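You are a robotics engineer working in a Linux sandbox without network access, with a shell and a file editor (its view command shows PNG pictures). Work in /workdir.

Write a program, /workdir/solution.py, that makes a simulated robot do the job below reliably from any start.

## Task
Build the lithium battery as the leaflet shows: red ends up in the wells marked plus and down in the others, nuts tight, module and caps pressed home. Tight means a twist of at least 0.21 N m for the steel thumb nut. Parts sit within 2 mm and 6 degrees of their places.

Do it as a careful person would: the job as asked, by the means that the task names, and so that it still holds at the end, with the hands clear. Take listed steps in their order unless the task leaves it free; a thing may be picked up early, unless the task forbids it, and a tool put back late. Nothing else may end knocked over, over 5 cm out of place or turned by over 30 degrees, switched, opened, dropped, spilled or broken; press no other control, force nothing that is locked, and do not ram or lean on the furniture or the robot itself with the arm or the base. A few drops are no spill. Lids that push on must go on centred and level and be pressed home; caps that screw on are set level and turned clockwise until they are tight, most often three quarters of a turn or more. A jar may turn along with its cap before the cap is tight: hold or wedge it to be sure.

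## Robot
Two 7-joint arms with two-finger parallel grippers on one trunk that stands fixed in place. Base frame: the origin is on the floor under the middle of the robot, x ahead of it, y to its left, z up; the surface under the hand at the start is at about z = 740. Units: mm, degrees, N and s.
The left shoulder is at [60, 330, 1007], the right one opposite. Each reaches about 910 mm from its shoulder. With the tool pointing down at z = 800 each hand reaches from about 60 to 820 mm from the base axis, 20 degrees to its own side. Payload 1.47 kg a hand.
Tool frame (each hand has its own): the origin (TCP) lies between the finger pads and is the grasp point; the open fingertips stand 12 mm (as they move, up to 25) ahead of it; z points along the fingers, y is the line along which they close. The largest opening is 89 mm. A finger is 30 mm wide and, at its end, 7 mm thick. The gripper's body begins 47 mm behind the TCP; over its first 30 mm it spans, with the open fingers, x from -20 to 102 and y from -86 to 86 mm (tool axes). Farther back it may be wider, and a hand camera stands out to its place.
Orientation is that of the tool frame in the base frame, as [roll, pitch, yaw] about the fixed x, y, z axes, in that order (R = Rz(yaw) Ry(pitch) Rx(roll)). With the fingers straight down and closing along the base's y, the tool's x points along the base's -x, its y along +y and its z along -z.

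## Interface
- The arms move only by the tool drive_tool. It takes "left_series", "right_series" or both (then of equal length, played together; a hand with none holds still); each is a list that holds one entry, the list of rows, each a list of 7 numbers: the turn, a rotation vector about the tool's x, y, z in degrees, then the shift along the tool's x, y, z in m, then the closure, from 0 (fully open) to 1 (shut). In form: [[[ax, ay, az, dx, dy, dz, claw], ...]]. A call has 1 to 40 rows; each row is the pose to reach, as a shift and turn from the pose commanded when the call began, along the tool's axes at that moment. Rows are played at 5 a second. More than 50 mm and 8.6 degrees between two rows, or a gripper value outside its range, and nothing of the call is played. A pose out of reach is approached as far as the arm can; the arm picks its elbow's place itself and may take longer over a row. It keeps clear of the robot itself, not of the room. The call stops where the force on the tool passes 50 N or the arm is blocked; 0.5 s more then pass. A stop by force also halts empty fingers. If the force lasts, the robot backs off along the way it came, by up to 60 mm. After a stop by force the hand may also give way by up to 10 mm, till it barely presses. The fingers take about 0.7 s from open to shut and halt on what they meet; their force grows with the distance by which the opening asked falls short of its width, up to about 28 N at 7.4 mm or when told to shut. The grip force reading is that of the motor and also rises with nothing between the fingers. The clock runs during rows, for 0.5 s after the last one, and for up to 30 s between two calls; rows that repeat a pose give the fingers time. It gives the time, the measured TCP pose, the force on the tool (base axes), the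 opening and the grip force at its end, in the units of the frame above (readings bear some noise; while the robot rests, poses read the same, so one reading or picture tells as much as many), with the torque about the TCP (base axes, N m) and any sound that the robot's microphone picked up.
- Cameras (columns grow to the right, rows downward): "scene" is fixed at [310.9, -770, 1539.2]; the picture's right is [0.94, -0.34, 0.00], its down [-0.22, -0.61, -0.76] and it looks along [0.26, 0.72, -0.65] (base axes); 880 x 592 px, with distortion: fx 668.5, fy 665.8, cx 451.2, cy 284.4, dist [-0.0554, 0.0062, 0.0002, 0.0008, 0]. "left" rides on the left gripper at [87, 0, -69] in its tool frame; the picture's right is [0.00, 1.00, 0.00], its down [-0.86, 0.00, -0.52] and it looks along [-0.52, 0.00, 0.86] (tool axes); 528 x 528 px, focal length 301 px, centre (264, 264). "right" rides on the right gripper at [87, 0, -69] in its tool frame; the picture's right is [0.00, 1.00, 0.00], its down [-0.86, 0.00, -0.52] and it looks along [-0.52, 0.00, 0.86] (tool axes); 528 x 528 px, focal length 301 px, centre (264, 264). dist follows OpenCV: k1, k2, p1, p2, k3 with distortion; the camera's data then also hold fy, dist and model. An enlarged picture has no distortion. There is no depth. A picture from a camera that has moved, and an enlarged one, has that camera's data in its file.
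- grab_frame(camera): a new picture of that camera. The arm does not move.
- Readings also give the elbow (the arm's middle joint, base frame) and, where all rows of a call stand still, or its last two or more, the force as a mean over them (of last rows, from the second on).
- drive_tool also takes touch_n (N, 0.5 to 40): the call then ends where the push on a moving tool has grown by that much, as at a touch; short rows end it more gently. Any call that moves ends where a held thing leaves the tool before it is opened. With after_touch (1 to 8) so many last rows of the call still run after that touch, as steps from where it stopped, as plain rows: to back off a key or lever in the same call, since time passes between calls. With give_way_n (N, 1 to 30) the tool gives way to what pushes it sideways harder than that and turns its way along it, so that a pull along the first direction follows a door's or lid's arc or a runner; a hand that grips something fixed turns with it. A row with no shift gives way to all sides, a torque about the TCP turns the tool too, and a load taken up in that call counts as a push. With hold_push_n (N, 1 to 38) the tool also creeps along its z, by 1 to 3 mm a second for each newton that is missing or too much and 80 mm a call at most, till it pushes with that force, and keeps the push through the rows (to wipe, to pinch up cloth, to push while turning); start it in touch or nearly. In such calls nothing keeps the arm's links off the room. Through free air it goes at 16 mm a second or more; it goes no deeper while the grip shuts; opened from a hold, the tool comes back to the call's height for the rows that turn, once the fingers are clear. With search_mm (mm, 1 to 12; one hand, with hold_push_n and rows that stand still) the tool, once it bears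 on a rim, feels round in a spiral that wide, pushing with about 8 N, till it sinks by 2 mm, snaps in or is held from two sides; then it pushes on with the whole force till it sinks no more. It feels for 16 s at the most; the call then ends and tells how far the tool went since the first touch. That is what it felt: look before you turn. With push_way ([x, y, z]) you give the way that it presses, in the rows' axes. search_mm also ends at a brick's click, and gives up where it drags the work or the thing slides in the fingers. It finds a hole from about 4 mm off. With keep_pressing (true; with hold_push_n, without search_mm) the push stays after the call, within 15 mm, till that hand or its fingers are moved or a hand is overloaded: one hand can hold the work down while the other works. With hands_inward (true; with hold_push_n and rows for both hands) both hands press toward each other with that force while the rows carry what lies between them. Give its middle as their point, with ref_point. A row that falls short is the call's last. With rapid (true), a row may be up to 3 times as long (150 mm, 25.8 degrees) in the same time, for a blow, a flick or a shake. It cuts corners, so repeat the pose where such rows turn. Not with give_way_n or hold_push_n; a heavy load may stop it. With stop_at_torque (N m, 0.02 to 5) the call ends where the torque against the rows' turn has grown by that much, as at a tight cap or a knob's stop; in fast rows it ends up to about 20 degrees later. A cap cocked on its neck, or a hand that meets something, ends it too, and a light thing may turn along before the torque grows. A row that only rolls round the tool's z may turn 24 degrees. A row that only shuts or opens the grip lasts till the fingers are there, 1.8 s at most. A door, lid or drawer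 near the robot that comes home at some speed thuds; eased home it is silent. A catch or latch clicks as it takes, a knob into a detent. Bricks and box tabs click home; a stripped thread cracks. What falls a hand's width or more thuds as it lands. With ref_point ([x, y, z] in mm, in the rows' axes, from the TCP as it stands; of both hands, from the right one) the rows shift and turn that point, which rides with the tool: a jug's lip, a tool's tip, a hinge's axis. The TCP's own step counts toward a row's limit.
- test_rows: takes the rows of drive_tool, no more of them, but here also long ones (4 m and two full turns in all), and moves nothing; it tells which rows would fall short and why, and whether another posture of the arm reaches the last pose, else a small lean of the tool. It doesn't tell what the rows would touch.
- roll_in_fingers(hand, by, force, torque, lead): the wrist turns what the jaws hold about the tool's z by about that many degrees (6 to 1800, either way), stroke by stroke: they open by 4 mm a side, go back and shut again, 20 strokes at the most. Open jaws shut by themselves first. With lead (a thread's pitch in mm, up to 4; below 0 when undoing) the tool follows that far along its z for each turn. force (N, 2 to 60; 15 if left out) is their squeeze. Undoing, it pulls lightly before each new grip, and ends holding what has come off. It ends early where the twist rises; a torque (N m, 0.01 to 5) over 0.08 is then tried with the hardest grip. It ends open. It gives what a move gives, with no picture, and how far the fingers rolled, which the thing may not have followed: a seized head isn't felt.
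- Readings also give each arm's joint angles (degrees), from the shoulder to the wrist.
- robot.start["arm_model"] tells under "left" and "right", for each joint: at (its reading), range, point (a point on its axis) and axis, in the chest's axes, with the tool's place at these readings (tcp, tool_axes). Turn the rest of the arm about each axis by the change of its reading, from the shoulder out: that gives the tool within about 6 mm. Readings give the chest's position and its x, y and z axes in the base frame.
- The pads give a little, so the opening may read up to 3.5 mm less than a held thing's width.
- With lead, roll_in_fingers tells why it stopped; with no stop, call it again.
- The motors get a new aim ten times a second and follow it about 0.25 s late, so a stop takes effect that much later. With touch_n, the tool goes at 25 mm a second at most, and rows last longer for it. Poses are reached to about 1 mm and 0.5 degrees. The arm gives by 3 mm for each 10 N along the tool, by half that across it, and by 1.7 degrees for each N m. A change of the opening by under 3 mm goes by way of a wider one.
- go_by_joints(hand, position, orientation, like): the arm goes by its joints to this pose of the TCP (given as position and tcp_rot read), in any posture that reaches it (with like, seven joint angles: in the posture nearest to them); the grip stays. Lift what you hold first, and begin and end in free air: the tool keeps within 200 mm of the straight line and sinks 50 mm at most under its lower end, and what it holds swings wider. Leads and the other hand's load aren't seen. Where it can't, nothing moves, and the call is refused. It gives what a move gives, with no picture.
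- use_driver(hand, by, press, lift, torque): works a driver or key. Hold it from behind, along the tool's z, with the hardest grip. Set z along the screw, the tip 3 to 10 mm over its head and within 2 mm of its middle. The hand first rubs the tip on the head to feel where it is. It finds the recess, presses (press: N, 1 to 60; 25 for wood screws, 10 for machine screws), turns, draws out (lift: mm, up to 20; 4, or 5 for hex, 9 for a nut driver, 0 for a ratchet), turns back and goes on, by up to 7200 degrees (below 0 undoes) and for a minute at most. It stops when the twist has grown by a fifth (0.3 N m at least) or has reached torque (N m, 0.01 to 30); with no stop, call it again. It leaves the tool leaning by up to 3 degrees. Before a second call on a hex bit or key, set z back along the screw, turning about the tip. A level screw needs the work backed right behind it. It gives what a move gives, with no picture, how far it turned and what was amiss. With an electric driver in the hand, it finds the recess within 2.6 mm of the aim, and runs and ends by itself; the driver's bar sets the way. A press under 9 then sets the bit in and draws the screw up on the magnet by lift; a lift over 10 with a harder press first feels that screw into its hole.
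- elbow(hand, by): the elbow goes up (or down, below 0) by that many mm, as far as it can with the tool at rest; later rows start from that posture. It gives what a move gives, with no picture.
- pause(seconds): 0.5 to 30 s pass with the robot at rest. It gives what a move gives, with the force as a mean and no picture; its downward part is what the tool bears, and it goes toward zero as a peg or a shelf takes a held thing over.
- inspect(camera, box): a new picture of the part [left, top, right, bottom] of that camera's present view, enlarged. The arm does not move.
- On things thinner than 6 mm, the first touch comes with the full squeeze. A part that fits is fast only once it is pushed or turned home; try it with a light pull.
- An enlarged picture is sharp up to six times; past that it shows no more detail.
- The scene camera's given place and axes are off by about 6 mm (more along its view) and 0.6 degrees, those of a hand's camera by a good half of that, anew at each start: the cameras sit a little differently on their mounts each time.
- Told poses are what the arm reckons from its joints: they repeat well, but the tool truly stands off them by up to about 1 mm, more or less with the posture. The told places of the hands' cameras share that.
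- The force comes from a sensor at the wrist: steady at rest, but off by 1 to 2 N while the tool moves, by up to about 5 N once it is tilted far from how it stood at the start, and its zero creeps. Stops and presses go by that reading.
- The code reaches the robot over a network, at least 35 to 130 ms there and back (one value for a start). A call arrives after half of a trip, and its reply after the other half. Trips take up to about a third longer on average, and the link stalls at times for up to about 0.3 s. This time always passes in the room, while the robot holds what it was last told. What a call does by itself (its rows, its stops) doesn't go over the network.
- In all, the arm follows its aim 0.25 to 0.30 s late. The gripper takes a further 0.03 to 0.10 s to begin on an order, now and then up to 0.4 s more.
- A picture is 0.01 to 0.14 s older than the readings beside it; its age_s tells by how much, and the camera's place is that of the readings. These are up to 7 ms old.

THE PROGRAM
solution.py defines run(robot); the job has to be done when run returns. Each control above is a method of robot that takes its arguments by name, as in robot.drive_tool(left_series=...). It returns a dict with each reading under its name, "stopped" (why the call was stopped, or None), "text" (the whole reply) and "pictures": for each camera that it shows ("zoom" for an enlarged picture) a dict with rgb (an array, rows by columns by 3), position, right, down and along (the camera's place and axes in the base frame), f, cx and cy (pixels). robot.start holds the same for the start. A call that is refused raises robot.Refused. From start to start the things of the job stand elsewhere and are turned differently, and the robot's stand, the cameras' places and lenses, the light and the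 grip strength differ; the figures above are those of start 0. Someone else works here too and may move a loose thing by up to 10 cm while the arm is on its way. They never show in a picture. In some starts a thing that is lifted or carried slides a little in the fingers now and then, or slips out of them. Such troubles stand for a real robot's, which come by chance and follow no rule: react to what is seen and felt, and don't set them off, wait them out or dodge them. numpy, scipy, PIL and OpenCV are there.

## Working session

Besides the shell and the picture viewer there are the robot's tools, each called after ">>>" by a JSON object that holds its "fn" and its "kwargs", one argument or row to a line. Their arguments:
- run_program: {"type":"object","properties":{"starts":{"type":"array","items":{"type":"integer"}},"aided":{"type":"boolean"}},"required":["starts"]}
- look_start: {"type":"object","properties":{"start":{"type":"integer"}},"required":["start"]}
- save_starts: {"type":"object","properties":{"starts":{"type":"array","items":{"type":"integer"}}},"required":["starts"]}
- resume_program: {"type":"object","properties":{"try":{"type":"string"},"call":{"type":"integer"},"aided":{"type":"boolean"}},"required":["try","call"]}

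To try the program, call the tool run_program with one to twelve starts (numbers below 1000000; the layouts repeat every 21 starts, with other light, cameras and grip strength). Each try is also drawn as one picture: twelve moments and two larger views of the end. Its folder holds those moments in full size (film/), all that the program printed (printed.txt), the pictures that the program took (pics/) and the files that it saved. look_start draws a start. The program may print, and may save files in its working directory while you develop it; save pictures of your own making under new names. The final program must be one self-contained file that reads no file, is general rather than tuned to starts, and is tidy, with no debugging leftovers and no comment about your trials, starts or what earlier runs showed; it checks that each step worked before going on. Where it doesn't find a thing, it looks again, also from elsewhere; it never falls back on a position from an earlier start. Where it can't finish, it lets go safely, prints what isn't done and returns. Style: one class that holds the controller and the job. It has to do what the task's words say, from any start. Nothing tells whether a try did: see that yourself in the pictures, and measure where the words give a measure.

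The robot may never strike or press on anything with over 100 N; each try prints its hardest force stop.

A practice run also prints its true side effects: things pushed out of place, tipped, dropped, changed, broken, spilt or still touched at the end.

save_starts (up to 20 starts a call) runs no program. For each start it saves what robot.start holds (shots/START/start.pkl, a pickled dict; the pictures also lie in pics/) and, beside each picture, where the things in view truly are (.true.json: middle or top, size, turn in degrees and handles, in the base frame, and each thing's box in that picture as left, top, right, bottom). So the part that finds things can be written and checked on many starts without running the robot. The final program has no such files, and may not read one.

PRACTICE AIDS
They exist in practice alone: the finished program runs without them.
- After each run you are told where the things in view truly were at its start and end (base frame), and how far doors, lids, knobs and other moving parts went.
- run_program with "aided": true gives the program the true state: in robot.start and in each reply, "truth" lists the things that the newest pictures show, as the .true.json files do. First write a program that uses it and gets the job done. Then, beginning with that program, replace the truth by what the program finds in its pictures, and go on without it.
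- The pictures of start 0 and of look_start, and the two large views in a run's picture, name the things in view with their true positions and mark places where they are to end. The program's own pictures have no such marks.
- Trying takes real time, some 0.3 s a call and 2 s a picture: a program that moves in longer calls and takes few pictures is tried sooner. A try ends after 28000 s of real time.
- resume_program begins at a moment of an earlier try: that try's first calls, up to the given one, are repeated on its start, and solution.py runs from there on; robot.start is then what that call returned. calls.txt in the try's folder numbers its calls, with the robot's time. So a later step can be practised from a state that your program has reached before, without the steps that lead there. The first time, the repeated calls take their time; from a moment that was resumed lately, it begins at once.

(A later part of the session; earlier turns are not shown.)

```bash
cd /workdir; wc -l src/*.py; cat src/a_head.py src/a_more.py
```

```text
   340 src/a_head.py
   203 src/a_more.py
   139 src/b_core.py
   169 src/c_sight.py
   139 src/d_find.py
   174 src/e_look.py
   137 src/f_plan.py
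   568 src/g_job.py
  1869 total
"""Builds the lithium battery of the leaflet with a two-armed robot.

Every part is a small model of boxes and rods.  The hand cameras find the parts
by their outlines; a planner picks the hand, the grip and, where a part lies the
wrong way or too far off, a place to set it down and take it anew.  Each step is
checked by touch, sound or sight before the next one begins.

Lengths are in mm, angles in degrees, poses are 4 x 4 matrices.
"""
import time
from collections import Counter
from functools import partial
from itertools import product
from types import SimpleNamespace as Record

import cv2
import numpy as np
from scipy.ndimage import maximum_filter1d
from scipy.sparse import csr_matrix
from scipy.sparse.csgraph import dijkstra
from scipy.spatial import KDTree
from scipy.spatial.transform import Rotation

X, Y, Z = np.eye(3)
TABLE, TRAY_TOP, CRUISE = 740.0, 751.0, 885.0  # heights; the hands travel above the last one
WIDEST = 88.9  # the fingers' greatest opening
SKIM, SAFELY_IN = 10.0, 150.0  # room enough above a thing, and from the table's front edge
HANDS = ("left", "right")
OTHER = dict(zip(HANDS, HANDS[::-1]))
# How far a pose may be off, as shifts and turns: of a thing that rests on the floor, and of any other.
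RESTING, LOOSE = (9, 9, 0.1, 0.1, 0.1, 12), (9, 9, 6, 12, 12, 12)
# The same in the tool's axes: of a part as it was gripped, and of one that has slid between the pads.
GRIPPED, SLID = (2, 0.5, 0.3, 0.5, 2, 0.5), (9, 0.5, 9, 1, 15, 1)
GIVE = np.array([0.15, 0.15, 0.3])  # of the arm, in mm per N along the tool's axes
NUDGES = 1.2 * np.array([0 * X, 0 * X, X, -X, Y, -Y])


def frame(turn=(0, 0, 0), shift=(0, 0, 0)):
    """Poses from rotation vectors and shifts."""
    turn, shift = np.broadcast_arrays(np.asarray(turn, float), np.asarray(shift, float))
    pose = np.zeros(turn.shape[:-1] + (4, 4))
    matrices = Rotation.from_rotvec(np.radians(turn.reshape(-1, 3))).as_matrix()
    pose[..., :3, :3] = matrices.reshape(turn.shape + (3,))
    pose[..., :3, 3] = shift
    pose[..., 3, 3] = 1
    return pose


def turned(axis, angles):
    return frame(np.multiply.outer(angles, axis))


def shifted(shift):
    return frame(shift=shift)


def raised(pose, height):
    return shifted(height * Z) @ pose


def inverse(pose):
    result = np.array(pose)
    result[..., :3, :3] = np.swapaxes(pose[..., :3, :3], -1, -2)
    result[..., :3, 3] = -(result[..., :3, :3] @ pose[..., :3, 3:])[..., 0]
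    return result


def spun(pose, vectors):
    return vectors @ np.swapaxes(pose[..., :3, :3], -1, -2)


def placed(pose, points):
    offset = pose[..., :3, 3]
    return spun(pose, points) + (offset if pose.ndim == 2 else offset[..., None, :])


def turn_of(pose):
    return np.degrees(Rotation.from_matrix(pose[..., :3, :3]).as_rotvec())


def length(vectors):
    return np.linalg.norm(vectors, axis=-1)


def angle_between(a, b):
    return np.degrees(np.arccos(np.clip((a * b).sum(-1), -1, 1)))


def lattice(*ranges):
    return np.stack(np.meshgrid(*ranges, indexing="ij"), -1).reshape(-1, len(ranges))


def about(pose, turn, point):
    """The pose after a turn (base axes) about a point."""
    return frame(turn, point) @ shifted(-np.asarray(point)) @ pose


def tool_at(position, heading=0.0, tilt=0.0):
    """Fingers down with the camera toward the heading; a tilt swings the fingertips that way."""
    return shifted(position) @ turned(Z, heading) @ turned(Y, -tilt) @ turned(X, 180)


def levelled(pose, height):
    return frame(np.degrees(np.arctan2(pose[1, 0], pose[0, 0])) * Z, (*pose[:2, 3], height))


def camera_of(picture):
    return np.vstack([np.column_stack([picture[key] for key in ("right", "down", "along", "position")]), (0, 0, 0, 1)])


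# ---------------------------------------------------------------- shapes
# A colour is the direction, in log RGB, in which a face differs from what lies beside it.
RED, BLUE, GREEN = np.array([[1.4, -1.4, 0], [-1.6, 0, 1.6], [-2, 2, 0]])
YELLOW, LIGHT = np.array([[-1.5, 3, -1.5], [0.8, 0.8, 0.8]])
DARK, UNWOODEN, ANY = -LIGHT, 1.6 * BLUE, np.zeros(3)


def edge(points, normal, hidden, outward, colour, radius=0.0):
    """Edge samples of a face.  They show while its normal faces the camera and `hidden` does not."""
    tangent = np.cross(normal, outward) if np.any(normal) else outward
    columns = np.broadcast_arrays(points, tangent, normal, hidden, colour)
    return np.hstack([*columns, np.full((len(points), 1), radius)])


def spread(extent):
    count = int(np.clip(0.75 * extent ** 0.7, 1, 26))
    return ((np.arange(count) + 0.5) / count - 0.5) * extent


def block(x, y, z0, z1, size_x, size_y, sides=None, top=None, rounding=0.0):
    """A box, or a flat mark where z0 == z1; `sides` colours its outline, `top` its upper face."""
    centre, half = np.array([x, y, (z0 + z1) / 2]), np.array([size_x, size_y, z1 - z0]) / 2
    core, samples = half - rounding, []
    for i, j, s, t in lattice(range(3), range(3), (1, -1), (1, -1)):
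        marked = top is not None and (i, s) == (2, 1)
        if i != j and (marked or sides is not None):
            normal, outward, k = s * np.eye(3)[i], t * np.eye(3)[j], 3 - i - j
            points = centre + core * (normal + outward) + np.outer(spread(2 * core[k]), np.eye(3)[k])
            samples.append(edge(points, normal, outward * (not marked), outward, top if marked else sides, rounding))
    return [[*centre, *half, 0]] * bool(z1 > z0), samples


def rod(x, y, z0, z1, diameter, sides=None, top=None, bottom=None, rounding=(0.0, 0.0)):
    """An upright cylinder, or a round mark where z0 == z1; `rounding` is for its lower and upper rim."""
    centre, radius = np.array([x, y, (z0 + z1) / 2]), diameter / 2
    angles = np.linspace(0, 2 * np.pi, int(np.clip(1.25 * diameter, 10, 24)), endpoint=False)
    radial, samples = np.c_[np.cos(angles), np.sin(angles), 0 * angles], []
    for normal, face, fillet in ((-Z, bottom, rounding[0]), (Z, top, rounding[1])):
        points = centre + radial * (radius - fillet) + normal * ((z1 - z0) / 2 - fillet)
        if face is not None:
            samples.append(edge(points, normal, 0 * Z, radial, face, fillet))
        elif sides is not None:
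            samples.append(edge(points, normal, radial, radial, sides, fillet))
        if sides is not None:
            samples.append(edge(points, radial, normal, normal, sides, fillet))
            axis = centre + np.outer(spread(z1 - z0 - 2 * max(rounding)), Z)
            samples.append(edge(axis, 0 * Z, 0 * Z, normal, sides, radius))
    return [[*centre, radius, radius, (z1 - z0) / 2, 1]] * bool(z1 > z0), samples


def skin(solids, spacing):
    """Points on the surfaces of solids."""
    clouds = []
    for *centre, a, b, c, is_rod in solids:
        half = np.array([a, b, c])
        points = lattice(*[np.linspace(-1, 1, int(np.ceil(2 * h / spacing)) + 1) for h in half])
        points = points[abs(points).max(1) == 1]
        if is_rod:
            points[:, :2] *= (abs(points[:, :2]).max(1) / (length(points[:, :2]) + 1e-9))[:, None]
        clouds.append(centre + points * half)
    return np.vstack(clouds)


def shape(kind, pieces, rests, step, cue=None, rotary=False):
    """A model.  It is looked for in its `rests` (turns), every `step` mm where its middle shows the `cue`."""
    solids = np.array([solid for piece in pieces for solid in piece[0]], float)
    samples = np.vstack([rows for piece in pieces for rows in piece[1]])
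    hull, core = (skin(solids * np.r_[1, 1, 1, [share] * 3, 1], max(4, solids[:, 3:6].max() / 12)) for share in (1, 0.7))
    return Record(kind=kind, solids=solids, samples=samples, hull=hull, core=core, size=length(hull).max(),
                  corners=[skin([solid], 12 if solid[6] else 999) for solid in solids],
                  rests=rests, step=step, cue=cue, rotary=rotary, fallen=False, haunt=None)


def varied(record, **changes):
    return Record(**{**vars(record), **changes})


def rolled(rolls, count, widest=180, pitches=(0,)):
    """Turns by each roll about y, then by each pitch about x, and then by `count` yaws."""
    yaw, pitch, roll = lattice(((np.arange(count) + count % 2 / 2) / count * 2 - 1) * widest, pitches, rolls).T
    return turned(Z, yaw) @ turned(X, pitch) @ turned(Y, roll)


ENDWISE = turned(Y, np.array([0.0, 180.0]))
# Wells in the leaflet's order, back row first: x, y and whether the red end is up.
WELLS = [(33 - 66 * row, 100 - 40 * i, (i + row) % 2 == 0) for row in range(2) for i in range(6)]
WELL_FLOOR, LID_SEAT, STUD_Y, STUD_TOP = 9.0, 71.0, 137.0, 95.0
CONNECTOR_TOP, TERMINALS = 27.5, {"black cap": (-33, 98), "red cap": (-33, -98)}
SMALL_PARTS, BASES = ("nut", "module", *TERMINALS), ("holder", "lid")


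def well_signs(x, y, plus):
    z = WELL_FLOOR + 0.6
    if plus:
        return [rod(x, y, z, z, 26, top=RED), block(x, y, z, z, 4, 16, top=LIGHT), block(x, y, z, z, 16, 4, top=LIGHT)]
    return [rod(x, y, z, z, 26, top=LIGHT), block(x, y, z, z, 4, 16, top=DARK)]


def cap(kind, colour):
    return shape(kind, [rod(0, 0, -10, 9.6, 19.7, colour, rounding=(1.3, 3)), rod(0, 0, -10, -10, 10.5, bottom=DARK)],
                 np.r_[ENDWISE, rolled([90], 12)], 4, colour, rotary=True)


SHAPES = {model.kind: model for model in (
    shape("tray",
          [block(0, 0, 0, 11, 340, 720), block(0, 0, 11, 11, 320, 700, top=UNWOODEN)]
          + [rod(x, y, 11, 17, 42.3, top=-UNWOODEN) for x, y in lattice((-95, -29, 37, 103), (201, 263, 325))]
          + [block(x, -296, 11, 23, 6, 80, top=-UNWOODEN) for x in (88, 110)]
          + [block(x, -200, 11, 33, 24, 24) for x in (-60, 80)],
          rolled([0], 12, 24), 12),
    shape("leaflet",
          [([], block(0, 0, 0, 320, 4, 410, UNWOODEN)[1])]
          + [block(0, 0, 0.8 * i ** 2, 0.8 * (i + 1) ** 2, 4, 410) for i in range(20)], rolled([30], 10, 25), 16),
    shape("holder",
          [block(0, 0, 0, 6, 116, 310, DARK), block(-36, -136, 6, 6, 36, 30, top=RED),
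           block(0, 0, 6, WELL_FLOOR, 106, 240)]
          + [block(x, 0, 6, 27.5, 3.5, 240) for x in (-51.25, -14.75, 14.75, 51.25)]
          + [block(x, y, 6, 27.5, 40, 7) for x, y in lattice((33, -33), np.linspace(-120, 120, 7))]
          + [block(0, y, 6, 40, 12, 16) for y in (98, -98)]
          + [rod(0, y, 6, STUD_TOP, 8) for y in (STUD_Y, -STUD_Y)]
          + [sign for well in WELLS for sign in well_signs(*well)],
          rolled([0], 20, 50), 7),
    shape("lid",
          [block(0, 0, 8, 13, 106, 310, DARK), block(0, 0, 13, CONNECTOR_TOP, 24, 60, top=LIGHT),
           block(0, 11, CONNECTOR_TOP, CONNECTOR_TOP, 4.2, 18.2, top=DARK),
           block(0, -14, CONNECTOR_TOP, CONNECTOR_TOP, 4.2, 10.2, top=DARK),
           rod(-33, -98, 13, 14.5, 28, top=RED), rod(-33, 98, 13, 14.5, 28, top=ANY)]
          + [block(x, 0, 0, 8, 2, 310) for x in (52, -52)]
          + [block(x, y, 14, 14, 16, 56, top=LIGHT) for x, y in ((33, 80), (33, 0), (33, -80), (-33, 40), (-33, -40))]
          + [rod(0, y, 13, 13, 9.6, top=DARK) for y in (STUD_Y, -STUD_Y)]
          + [rod(x, y, 14.5, 30, 9, ANY, rounding=(0, 1.2)) for x, y in TERMINALS.values()],
          rolled([0], 60), 8, LIGHT),
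    shape("divider",
          [block(0, 0, -33, 33, 2, 200, YELLOW)], rolled([0, 90], 60, 90), 5, YELLOW),
    shape("cell",
          [rod(0, 0, -35, 26.5, 32.2, BLUE, rounding=(1.1, 0)), rod(0, 0, 26.5, 34.8, 32.5, RED, rounding=(0, 0.9)),
           rod(0, 0, 35.3, 35.3, 12.8, top=-RED), rod(0, 0, -35.3, -35.3, 27.5, bottom=ANY)],
          np.r_[ENDWISE, rolled([90], 20)], 6, BLUE, rotary=True),
    shape("module",
          [block(0, 0, -8, 8, 29.6, 67.6, GREEN, rounding=1.2), block(0, -22, 8, 8, 22.2, 16.2, top=-GREEN),
           block(0, 11, -18, -8, 3.8, 18, DARK), block(0, -14, -18, -8, 3.8, 10, DARK)],
          np.r_[rolled([0, 36, -36, 90, -90, 180], 24), rolled([0], 24, pitches=(25, -25))], 5, GREEN),
    cap("red cap", RED),
    cap("black cap", DARK),
    shape("nut",
          [rod(0, 0, -1, 11, 27.2, ANY, top=ANY), rod(0, 0, -11, -1, 16, ANY, bottom=ANY),
           rod(0, 0, 11, 11, 8.6, top=DARK), rod(0, 0, -11, -11, 8.6, bottom=DARK)],
          np.r_[ENDWISE, rolled([90, 65], 12)], 4, ANY, rotary=True),
)}
# In its place between the cells, only the divider's bright upper edge shows well.
SEATED = {**SHAPES, "divider": shape("divider", [block(0, 0, -33, 33, 2, 200, top=LIGHT)], None, None)}
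# The same models as they are looked for on or against other things; the large ones only in a `haunt` at the holder.
FALLEN = {kind: varied(SHAPES[kind], fallen=True, **changes) for kind, changes in {
    "cell": dict(rests=np.r_[ENDWISE, rolled(range(18, 180, 18), 20)]),
    "divider": dict(rests=rolled(range(-30, 31, 15), 3, 6, range(-16, 17, 8)), step=8, cue=None, haunt=(16, 60)),
    "lid": dict(rests=rolled(range(-60, 61, 15), 5, 12), step=10, cue=None, haunt=(120, 30)),
    "module": dict(rests=rolled(range(0, 360, 30), 16, 180, range(-60, 61, 30)), step=6),
    **dict.fromkeys(("nut", *TERMINALS), {}),
}.items()}
# With a cue, the haunt lies where the cue's colour is seen.
TOPPLED = varied(FALLEN["divider"], rests=rolled(range(-75, 91, 15), 5, 12.5, range(-24, 25, 8)), cue=YELLOW, haunt=(20, 36))
COUNTS = {"tray": 1, "leaflet": 1, "lid": 1, "holder": 1, "divider": 1, "cell": 12,
          "module": 1, "red cap": 1, "black cap": 1, "nut": 2}


def fingertip(gap):
    """How far the fingertips stand ahead of the TCP."""
    return np.sqrt(55 ** 2 - (gap / 2 - 9) ** 2) - 30.04


def finger_solids(gap):
    tip, inner = fingertip(gap), gap / 2
    return np.array([block(0, side * (inner + y), tip - z0, tip - z1, width, thick)[0][0] for side in (1, -1)
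                     for y, z0, z1, width, thick in ((3.5, 38, 0, 30, 7), (10, 38, 10, 16, 6))])


def hand_solids(gap):
    """The gripper without its fingers: links, body, camera and wrist."""
    tip, inner = fingertip(gap), gap / 2
    links = [block(0, side * (inner + y), tip - z0, tip - z1, 24, thick) for side in (1, -1)
             for y, z0, z1, thick in ((14, 50, 26, 22), (18, 62, 38, 36), (22, 80, 50, 52))]
    body = [block(7, 0, -80, -47, 56, 104), block(-43, 0, -115, -80, 26, 34), block(96, 0, -98, -64, 36, 26),
            block(-1, 0, -155, -80, 74, 104), block(60, 0, -128, -88, 50, 16), rod(0, 0, -290, -155, 90)]
    return np.array([piece[0][0] for piece in links + body])


def entry(solids, origin, direction, shrink=0.0):
    """For each solid and ray, after how many direction lengths the ray enters it (inf if it misses)."""
    solids = solids[:, None]
    origin, half = origin - solids[..., :3], np.maximum(solids[..., 3:6] - shrink, 0.1)
    direction = np.where(abs(direction) < 1e-9, 1e-9, direction)
    near, far = (-half * np.sign(direction) - origin) / direction, (half * np.sign(direction) - origin) / direction
    near, far = near.max(-1), far.min(-1)
    a = (direction[..., :2] ** 2).sum(-1)
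    middle = -(origin[..., :2] * direction[..., :2]).sum(-1) / a
    spare = half[..., 0] ** 2 - ((origin[..., :2] + middle[..., None] * direction[..., :2]) ** 2).sum(-1)
    chord = np.where(solids[..., 6] > 0, np.sign(spare) * np.sqrt(abs(spare) / a), np.inf)
    near, far = np.maximum(near, middle - chord), np.minimum(far, middle + chord)
    return np.where((near < far) & (far > 0), near, np.inf)


# ---------------------------------------------------------------- heights
GRID_ORIGIN, GRID_SIZE = np.array([-100, -900]), np.array([1300, 1800])


def relief_of(things):
    """The heights of things on a 1 mm grid over the workplace, kept by the margin they are widened by."""
    tops = [placed(thing.pose, corners) for thing in things for corners in thing.shape.corners]
    heights = np.full(GRID_SIZE, TABLE, np.float32)
    for points in sorted(tops, key=lambda points: points[:, 2].max()):
        polygon = cv2.convexHull(((points[:, :2] - GRID_ORIGIN)[:, ::-1] * 8).astype(np.int32))
        cv2.fillConvexPoly(heights, polygon, points[:, 2].max(), shift=3)
    return {0: heights}


def under(relief, points, margin=0):
    """The greatest height within `margin` of each point."""
    if margin not in relief:
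        form = cv2.MORPH_ELLIPSE if margin < 10 else cv2.MORPH_RECT
        relief[margin] = cv2.dilate(relief[0], cv2.getStructuringElement(form, (2 * margin + 1,) * 2))
    cells = np.clip((points[..., :2] - GRID_ORIGIN + 0.5).astype(int), 0, GRID_SIZE - 1)
    return relief[margin][cells[..., 0], cells[..., 1]]


def clearance(relief, poses, points, margin):
    """For each pose, how far the points that ride with it are above everything."""
    batches = (placed(batch, points) for batch in np.array_split(poses, len(poses) // 500 + 1))
    return np.concatenate([(cloud[..., 2] - under(relief, cloud, margin)).min(-1) for cloud in batches])


# ---------------------------------------------------------------- grips
def hand_points(*gaps):
    """Points on the hand at each of these openings."""
    return Record(tips=skin(finger_solids(gaps[0])[::2], 99), fingers=skin(np.vstack([*map(finger_solids, gaps)]), 7),
                  front=skin(np.r_[hand_solids(gaps[0])[:6], hand_solids(gaps[-1])[:9]], 14),
                  back=skin(hand_solids(0)[9:], 24))


def pinch(kind, closings, width, face, enough, depths, sides=(0,), turns=np.arange(0, 360, 7.5), spare=10.0, cost=0.0):
    """The tool poses, in a part's axes, that pinch it along the y axes of the `closings`, and what each costs.

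    `face` is the extent in x and z of what the pads can press on, `enough` the share of it that holds well.
    """
    contacts = lattice(*[np.linspace(-0.5, 0.5, min(int(size) + 1, 41)) * size for size in (face[0], 0, face[1])])
    body, tip, grips, costs = skin(SHAPES[kind].solids, 5), fingertip(width), [], []
    depth, side = lattice(depths, sides).T[..., None]
    for closing in closings:
        for turn in turned(Y, np.array(turns, float)):
            x, _, z = spun(inverse(turn), contacts).T
            end = z.min() + depth
            middle = (x * (z < end)).sum(1, keepdims=True) / (z < end).sum(1, keepdims=True) + side
            hold = ((abs(x - middle) < 14) & (z < end - 0.5) & (z > end - 38)).mean(1) / enough
            tools = closing @ turn @ shifted(np.c_[middle, 0 * end, end - tip])
            u, v, w = np.moveaxis(placed(inverse(tools), body), -1, 0)
            on_palm = w < np.where(abs(u) < 45, tip - 50, -55)
            on_finger = (abs(v) > width / 2 + 0.6) & (abs(u) < 17) & (w < tip + 1.5)
            good = (hold > 0.25) & ~(on_palm | on_finger).any(1)
            grips.append(tools[good])
            costs.append((cost + 10 * (1 - np.minimum(hold, 1)) ** 2 + (side[:, 0] / 14) ** 2 - 0.2 * np.minimum(hold, 1.3))[good])
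    return Record(width=width, opening=width + spare, grips=np.concatenate(grips), costs=np.concatenate(costs),
                  points=hand_points(width, width + spare))


def both_ways(turn=(0, 0, 0), shift=(0, 0, 0)):
    return frame(turn, shift) @ turned(Z, np.array([0.0, 180.0]))


def small_pinches(kind, middle, width, height, enough):
    """Plain pinches of a small round part, and finely spaced ones by a corner of the pads that can turn it over."""
    alike = kind, [shifted(middle * Z)], width, (0, height), enough
    return [pinch(*alike, (6, 9, 12, 15, 19), (-11, -7, 0, 7, 11)),
            pinch(*alike, np.arange(4, 17, 1.5), np.arange(-13, 14, 2), lattice((30, 60), (0, 90, 180, 270)).sum(1))]


def edge_pinch():
    """The tool poses that take a fallen divider by its long edges, with the fingertips just short of its lower face."""
    aside, pitch, face, side = lattice(np.arange(-90, 91, 10), np.arange(-45, 46, 15), (0, 180), (0, 180)).T
    corner = np.outer(-15 * np.sign(pitch), X) + fingertip(66) * Z
    grips = (shifted(np.outer(aside, Y)) @ turned(Y, face + 90) @ turned(Z, side + 90) @ shifted(-2.5 * Z)
             @ turned(Y, pitch) @ shifted(-corner))
    return Record(width=66, opening=75, grips=grips, costs=abs(pitch) / 10 + (1 - abs(aside) / 90), points=hand_points(66, 75))


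EDGEWISE = edge_pinch()
PINCHES = {
    "cell": [pinch("cell", [frame()], 32, (0, 68), 0.32, (14, 19, 25, 33, 42), (-10, 0, 10)),
             pinch("cell", both_ways(90 * X), 70, (20, 20), 0.8, (13, 16, 19), (-12, -6, 0, 6, 12), [0], spare=12, cost=1)],
    "divider": [pinch("divider", both_ways(90 * Z, aside * Y), 2, (30, 66), 0.2, (11, 14, 17, 20), spare=8, cost=abs(aside) / 6)
                for aside in (0, 25, -25, 50, -50, 80, -80)],
    "lid": [pinch("lid", both_ways(shift=20.25 * Z), 60, (24, 14.5), 0.8, (10, 12.5)),
            pinch("lid", both_ways(90 * Z, 20.25 * Z), 24, (30, 14.5), 0.8, (10, 12.5), cost=3)],
    "module": [pinch("module", both_ways(90 * Z), 29.6, (40, 16), 0.55, (10, 14, 18, 24), (-8, 0, 8)),
               pinch("module", both_ways(), 67.6, (29.6, 16), 0.75, (10, 14, 18, 24), (-8, 0, 8))],
    "nut": small_pinches("nut", 5, 27.2, 12, 0.9),
    **{kind: small_pinches(kind, 0, 19.7, 18, 0.7) for kind in TERMINALS},
}
# The turns that leave a part as it was, and those in which it can be set down on the way.
TWINS = {kind: turned(Z, np.arange(0.0, 360, 15 if SHAPES[kind].rotary else 180 if kind == "divider" else 360))
         for kind in PINCHES}
PARK_TURNS = {**{kind: np.r_[ENDWISE, rolled([90], 8)] for kind in PINCHES}, "divider": np.zeros((0, 4, 4)),
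              "lid": rolled([0], 8), "module": rolled([36, -36, 90, -90, 180], 8)}
# How far the hand may lean, and how far the part may be off the hand's axis, when a part goes into its place.
LEAN_LIMITS = {"cell": (31, 99), "divider": (23, 99), "lid": (16, 99), "module": (23, 7), "nut": (3, 1),
               "red cap": (23, 9), "black cap": (23, 9)}


REGRIP_COST = 4.0
# The surveys of the table in turn: how far to each side of its middle the cameras aim, and their headings and tilts.
SURVEYS = ((225, ((55, 12), (-55, 12))), (225, ((0, 0), (-100, 20))), (350, ((55, 12), (-55, 12))),
           (110, ((0, 0), (0, 55))), (280, ((100, 20), (0, 45))))
# The thumb nuts: their thread, a stroke of the wrist and the fingers' opening.
PITCH, THREAD_LENGTH, STROKE, NUT_OPENING = 1.25, 7.0, 238.0, 37.0
# Twists in N m: of a nut that bears, of one that is tight with a margin, and the most that is applied.
BEARING, TIGHT, FIRM = 0.2, 0.24, 0.36


# Where each part goes, in the holder's axes and in the leaflet's order.
SEATS = ([("cell", shifted([x, y, WELL_FLOOR + 35]) @ ENDWISE[int(not red_up)]) for x, y, red_up in WELLS]
         + [("divider", shifted(42 * Z)), ("lid", shifted(LID_SEAT * Z))]
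         + [("nut", shifted([0, y, LID_SEAT + 24.7])) for y in (STUD_Y, -STUD_Y)]
         + [("module", shifted((LID_SEAT + CONNECTOR_TOP + 8) * Z))]
         + [(kind, shifted([x, y, LID_SEAT + 24.5])) for kind, (x, y) in TERMINALS.items()])


def joined(base, part, pose):
    """The model of a base with an upright or upturned part fixed on it, with the edges that show from above."""
    solids, samples = part.solids.copy(), part.samples.copy()
    solids[:, :3], samples[:, :3] = placed(pose, solids[:, :3]), placed(pose, samples[:, :3])
    samples[:, 3:12] = spun(pose, samples[:, 3:12].reshape(-1, 3)).reshape(-1, 9)
    showing = np.isinf(entry(solids, base.samples[:, :3], Z, -0.5)).all(0)
    pieces = (base.solids, [base.samples[showing]]), (solids, [samples[samples[:, 8] > 0.5]])
    return shape(base.kind, pieces, base.rests, base.step)


def refined(model):
    """The model with half the steps between the places and turns in which it is looked for."""
    return varied(model, rests=np.r_[model.rests, turned(Z, 15) @ model.rests], step=model.step / 2)


# ---------------------------------------------------------------- arms
# Balls that cover the hand, and the radii of all the points that `bones` gives.
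HAND_BALLS = np.array([(0, 0, -230, 60), (0, 0, -130, 60), (0, 0, 5, 25), (95, 0, -80, 30), (0, 65, -60, 30), (0, -65, -60, 30)])
GIRTHS = np.r_[[60] * 7, HAND_BALLS[:, 3]]
WALL_GAPS = np.r_[[20] * 7, [3] * len(HAND_BALLS)]


def link_moves(arm, joints):
    """How each link has moved from where the arm's model has it."""
    moves = frame((joints - arm.at)[..., None] * arm.axes, arm.points) @ shifted(-arm.points)
    for i in range(1, 7):
        moves[..., i, :, :] = moves[..., i - 1, :, :] @ moves[..., i, :, :]
    return moves


def tool_of(arm, joints):
    return link_moves(arm, joints)[..., 6, :, :] @ arm.tool


def bones(arm, joints):
    """Points along the forearm, the last of them the wrist, and then in the hand."""
    moves, elbow, wrist = link_moves(arm, joints), arm.points[3], arm.points[5]
    forearm = np.r_[elbow + np.outer((110, -110), arm.axes[3]), np.linspace(elbow, wrist, 5)]
    return np.concatenate([placed(moves[:, 3], forearm), placed(moves[:, 6] @ arm.tool, HAND_BALLS[:, :3])], 1)


def arm_of(model, chest):
    """An arm's chain, with the measures that it has when all joints read zero."""
    tool = shifted(model["tcp"])
    tool[:3, :3] = Rotation.from_matrix(np.transpose(model["tool_axes"])).as_matrix()
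    axes = spun(chest, np.array(model["axis"]))
    arm = Record(at=np.array(model["at"]), points=placed(chest, np.array(model["point"])),
                 axes=axes / length(axes)[:, None], tool=chest @ tool, mirror=np.sign(axes[0, 2]))
    moves = link_moves(arm, np.zeros(7))
    elbow, wrist = (placed(moves[i], arm.points[i]) for i in (3, 5))
    arm.upper, arm.fore = elbow - arm.points[1], wrist - elbow
    arm.wrist = placed(inverse(moves[6] @ arm.tool), wrist)
    arm.rest = postures(arm, tool_at(arm.points[1] * (0, 1.05, 0) + (500, 0, 1240)))
    forearm = bones(arm, arm.rest[None])[0]
    arm.resting = np.r_[forearm, np.linspace(arm.points[1] - 250 * Z, arm.points[1], 4), [(arm.points[1] + forearm[2]) / 2]]
    return arm


def postures(arm, tools, slack=0):
    """Joint angles for tool poses, with the third joint at zero so that the elbow stands up; nan if out of reach."""
    x, y, z, position = np.moveaxis(tools[..., :3, :], -1, 0)
    upper, fore = length(arm.upper), length(arm.fore)
    hub = position + arm.wrist[2] * z - arm.points[1]
    pointing, outward = hub * (1, 1, 0), 0 * hub
    for _ in range(8):
        last, outward = outward, pointing - (pointing * z).sum(-1, keepdims=True) * z
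        outward /= length(outward)[..., None] + 1e-9
        wrist = hub + arm.wrist[0] * outward
        span, bearing = length(wrist), np.arctan2(wrist[..., 1], wrist[..., 0])
        slope = np.arccos(wrist[..., 2] / span)
        shoulder = slope - np.arccos(np.clip((upper ** 2 + span ** 2 - fore ** 2) / (2 * upper * span), -1, 1))
        forearm = slope + np.arccos(np.clip((fore ** 2 + span ** 2 - upper ** 2) / (2 * fore * span), -1, 1))
        shoulder, forearm = shoulder - np.arctan2(*arm.upper[::2]), forearm - np.arctan2(*arm.fore[::2])
        pointing = np.stack([np.sin(forearm) * np.cos(bearing), np.sin(forearm) * np.sin(bearing), np.cos(forearm)], -1)
    level, hinge = np.stack([-np.sin(bearing), np.cos(bearing), 0 * bearing], -1), np.cross(outward, z)
    twist = np.arctan2((np.cross(level, hinge) * pointing).sum(-1), (level * hinge).sum(-1))
    bend, roll = np.arccos((pointing * z).sum(-1)), np.arctan2(-(outward * y).sum(-1), (outward * x).sum(-1))
    joints = np.degrees(np.stack([arm.mirror * bearing, shoulder, 0 * span, forearm - shoulder,
                                  arm.mirror * twist, bend, arm.mirror * roll], -1))
    within = (joints + slack > (-100, -70, -1, 36, -115, 12, -135)) & (joints - slack < (100, 100, 1, 174, 115, 135, 135))
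    return np.where((within.all(-1) & (angle_between(last, outward) < 1))[..., None], joints, np.nan)


def cheapest_route(spots, heights, risks):
    """Which spots lead from the first to the second with the least sum of risk times distance."""
    a, b = KDTree(spots).query_pairs(27, output_type="ndarray").T
    costs = (length(spots[a] - spots[b]) + abs(heights[a] - heights[b]) + 0.01) * (risks[a] + risks[b])
    _, onward = dijkstra(csr_matrix((costs, (a, b)), (len(spots),) * 2), False, 1, True)
    route = [0]
    while route[-1] != 1:
        route.append(onward[route[-1]])
    return route


class Trouble(Exception):
    """A step did not go as planned."""


class NoGrip(Trouble):
    """A part lies so that no plan brings it to its place."""


class Refusal(Trouble):
    """The robot did not take a call."""


class BatteryBuilder:
    """The controller of both arms and the job that it does."""
```

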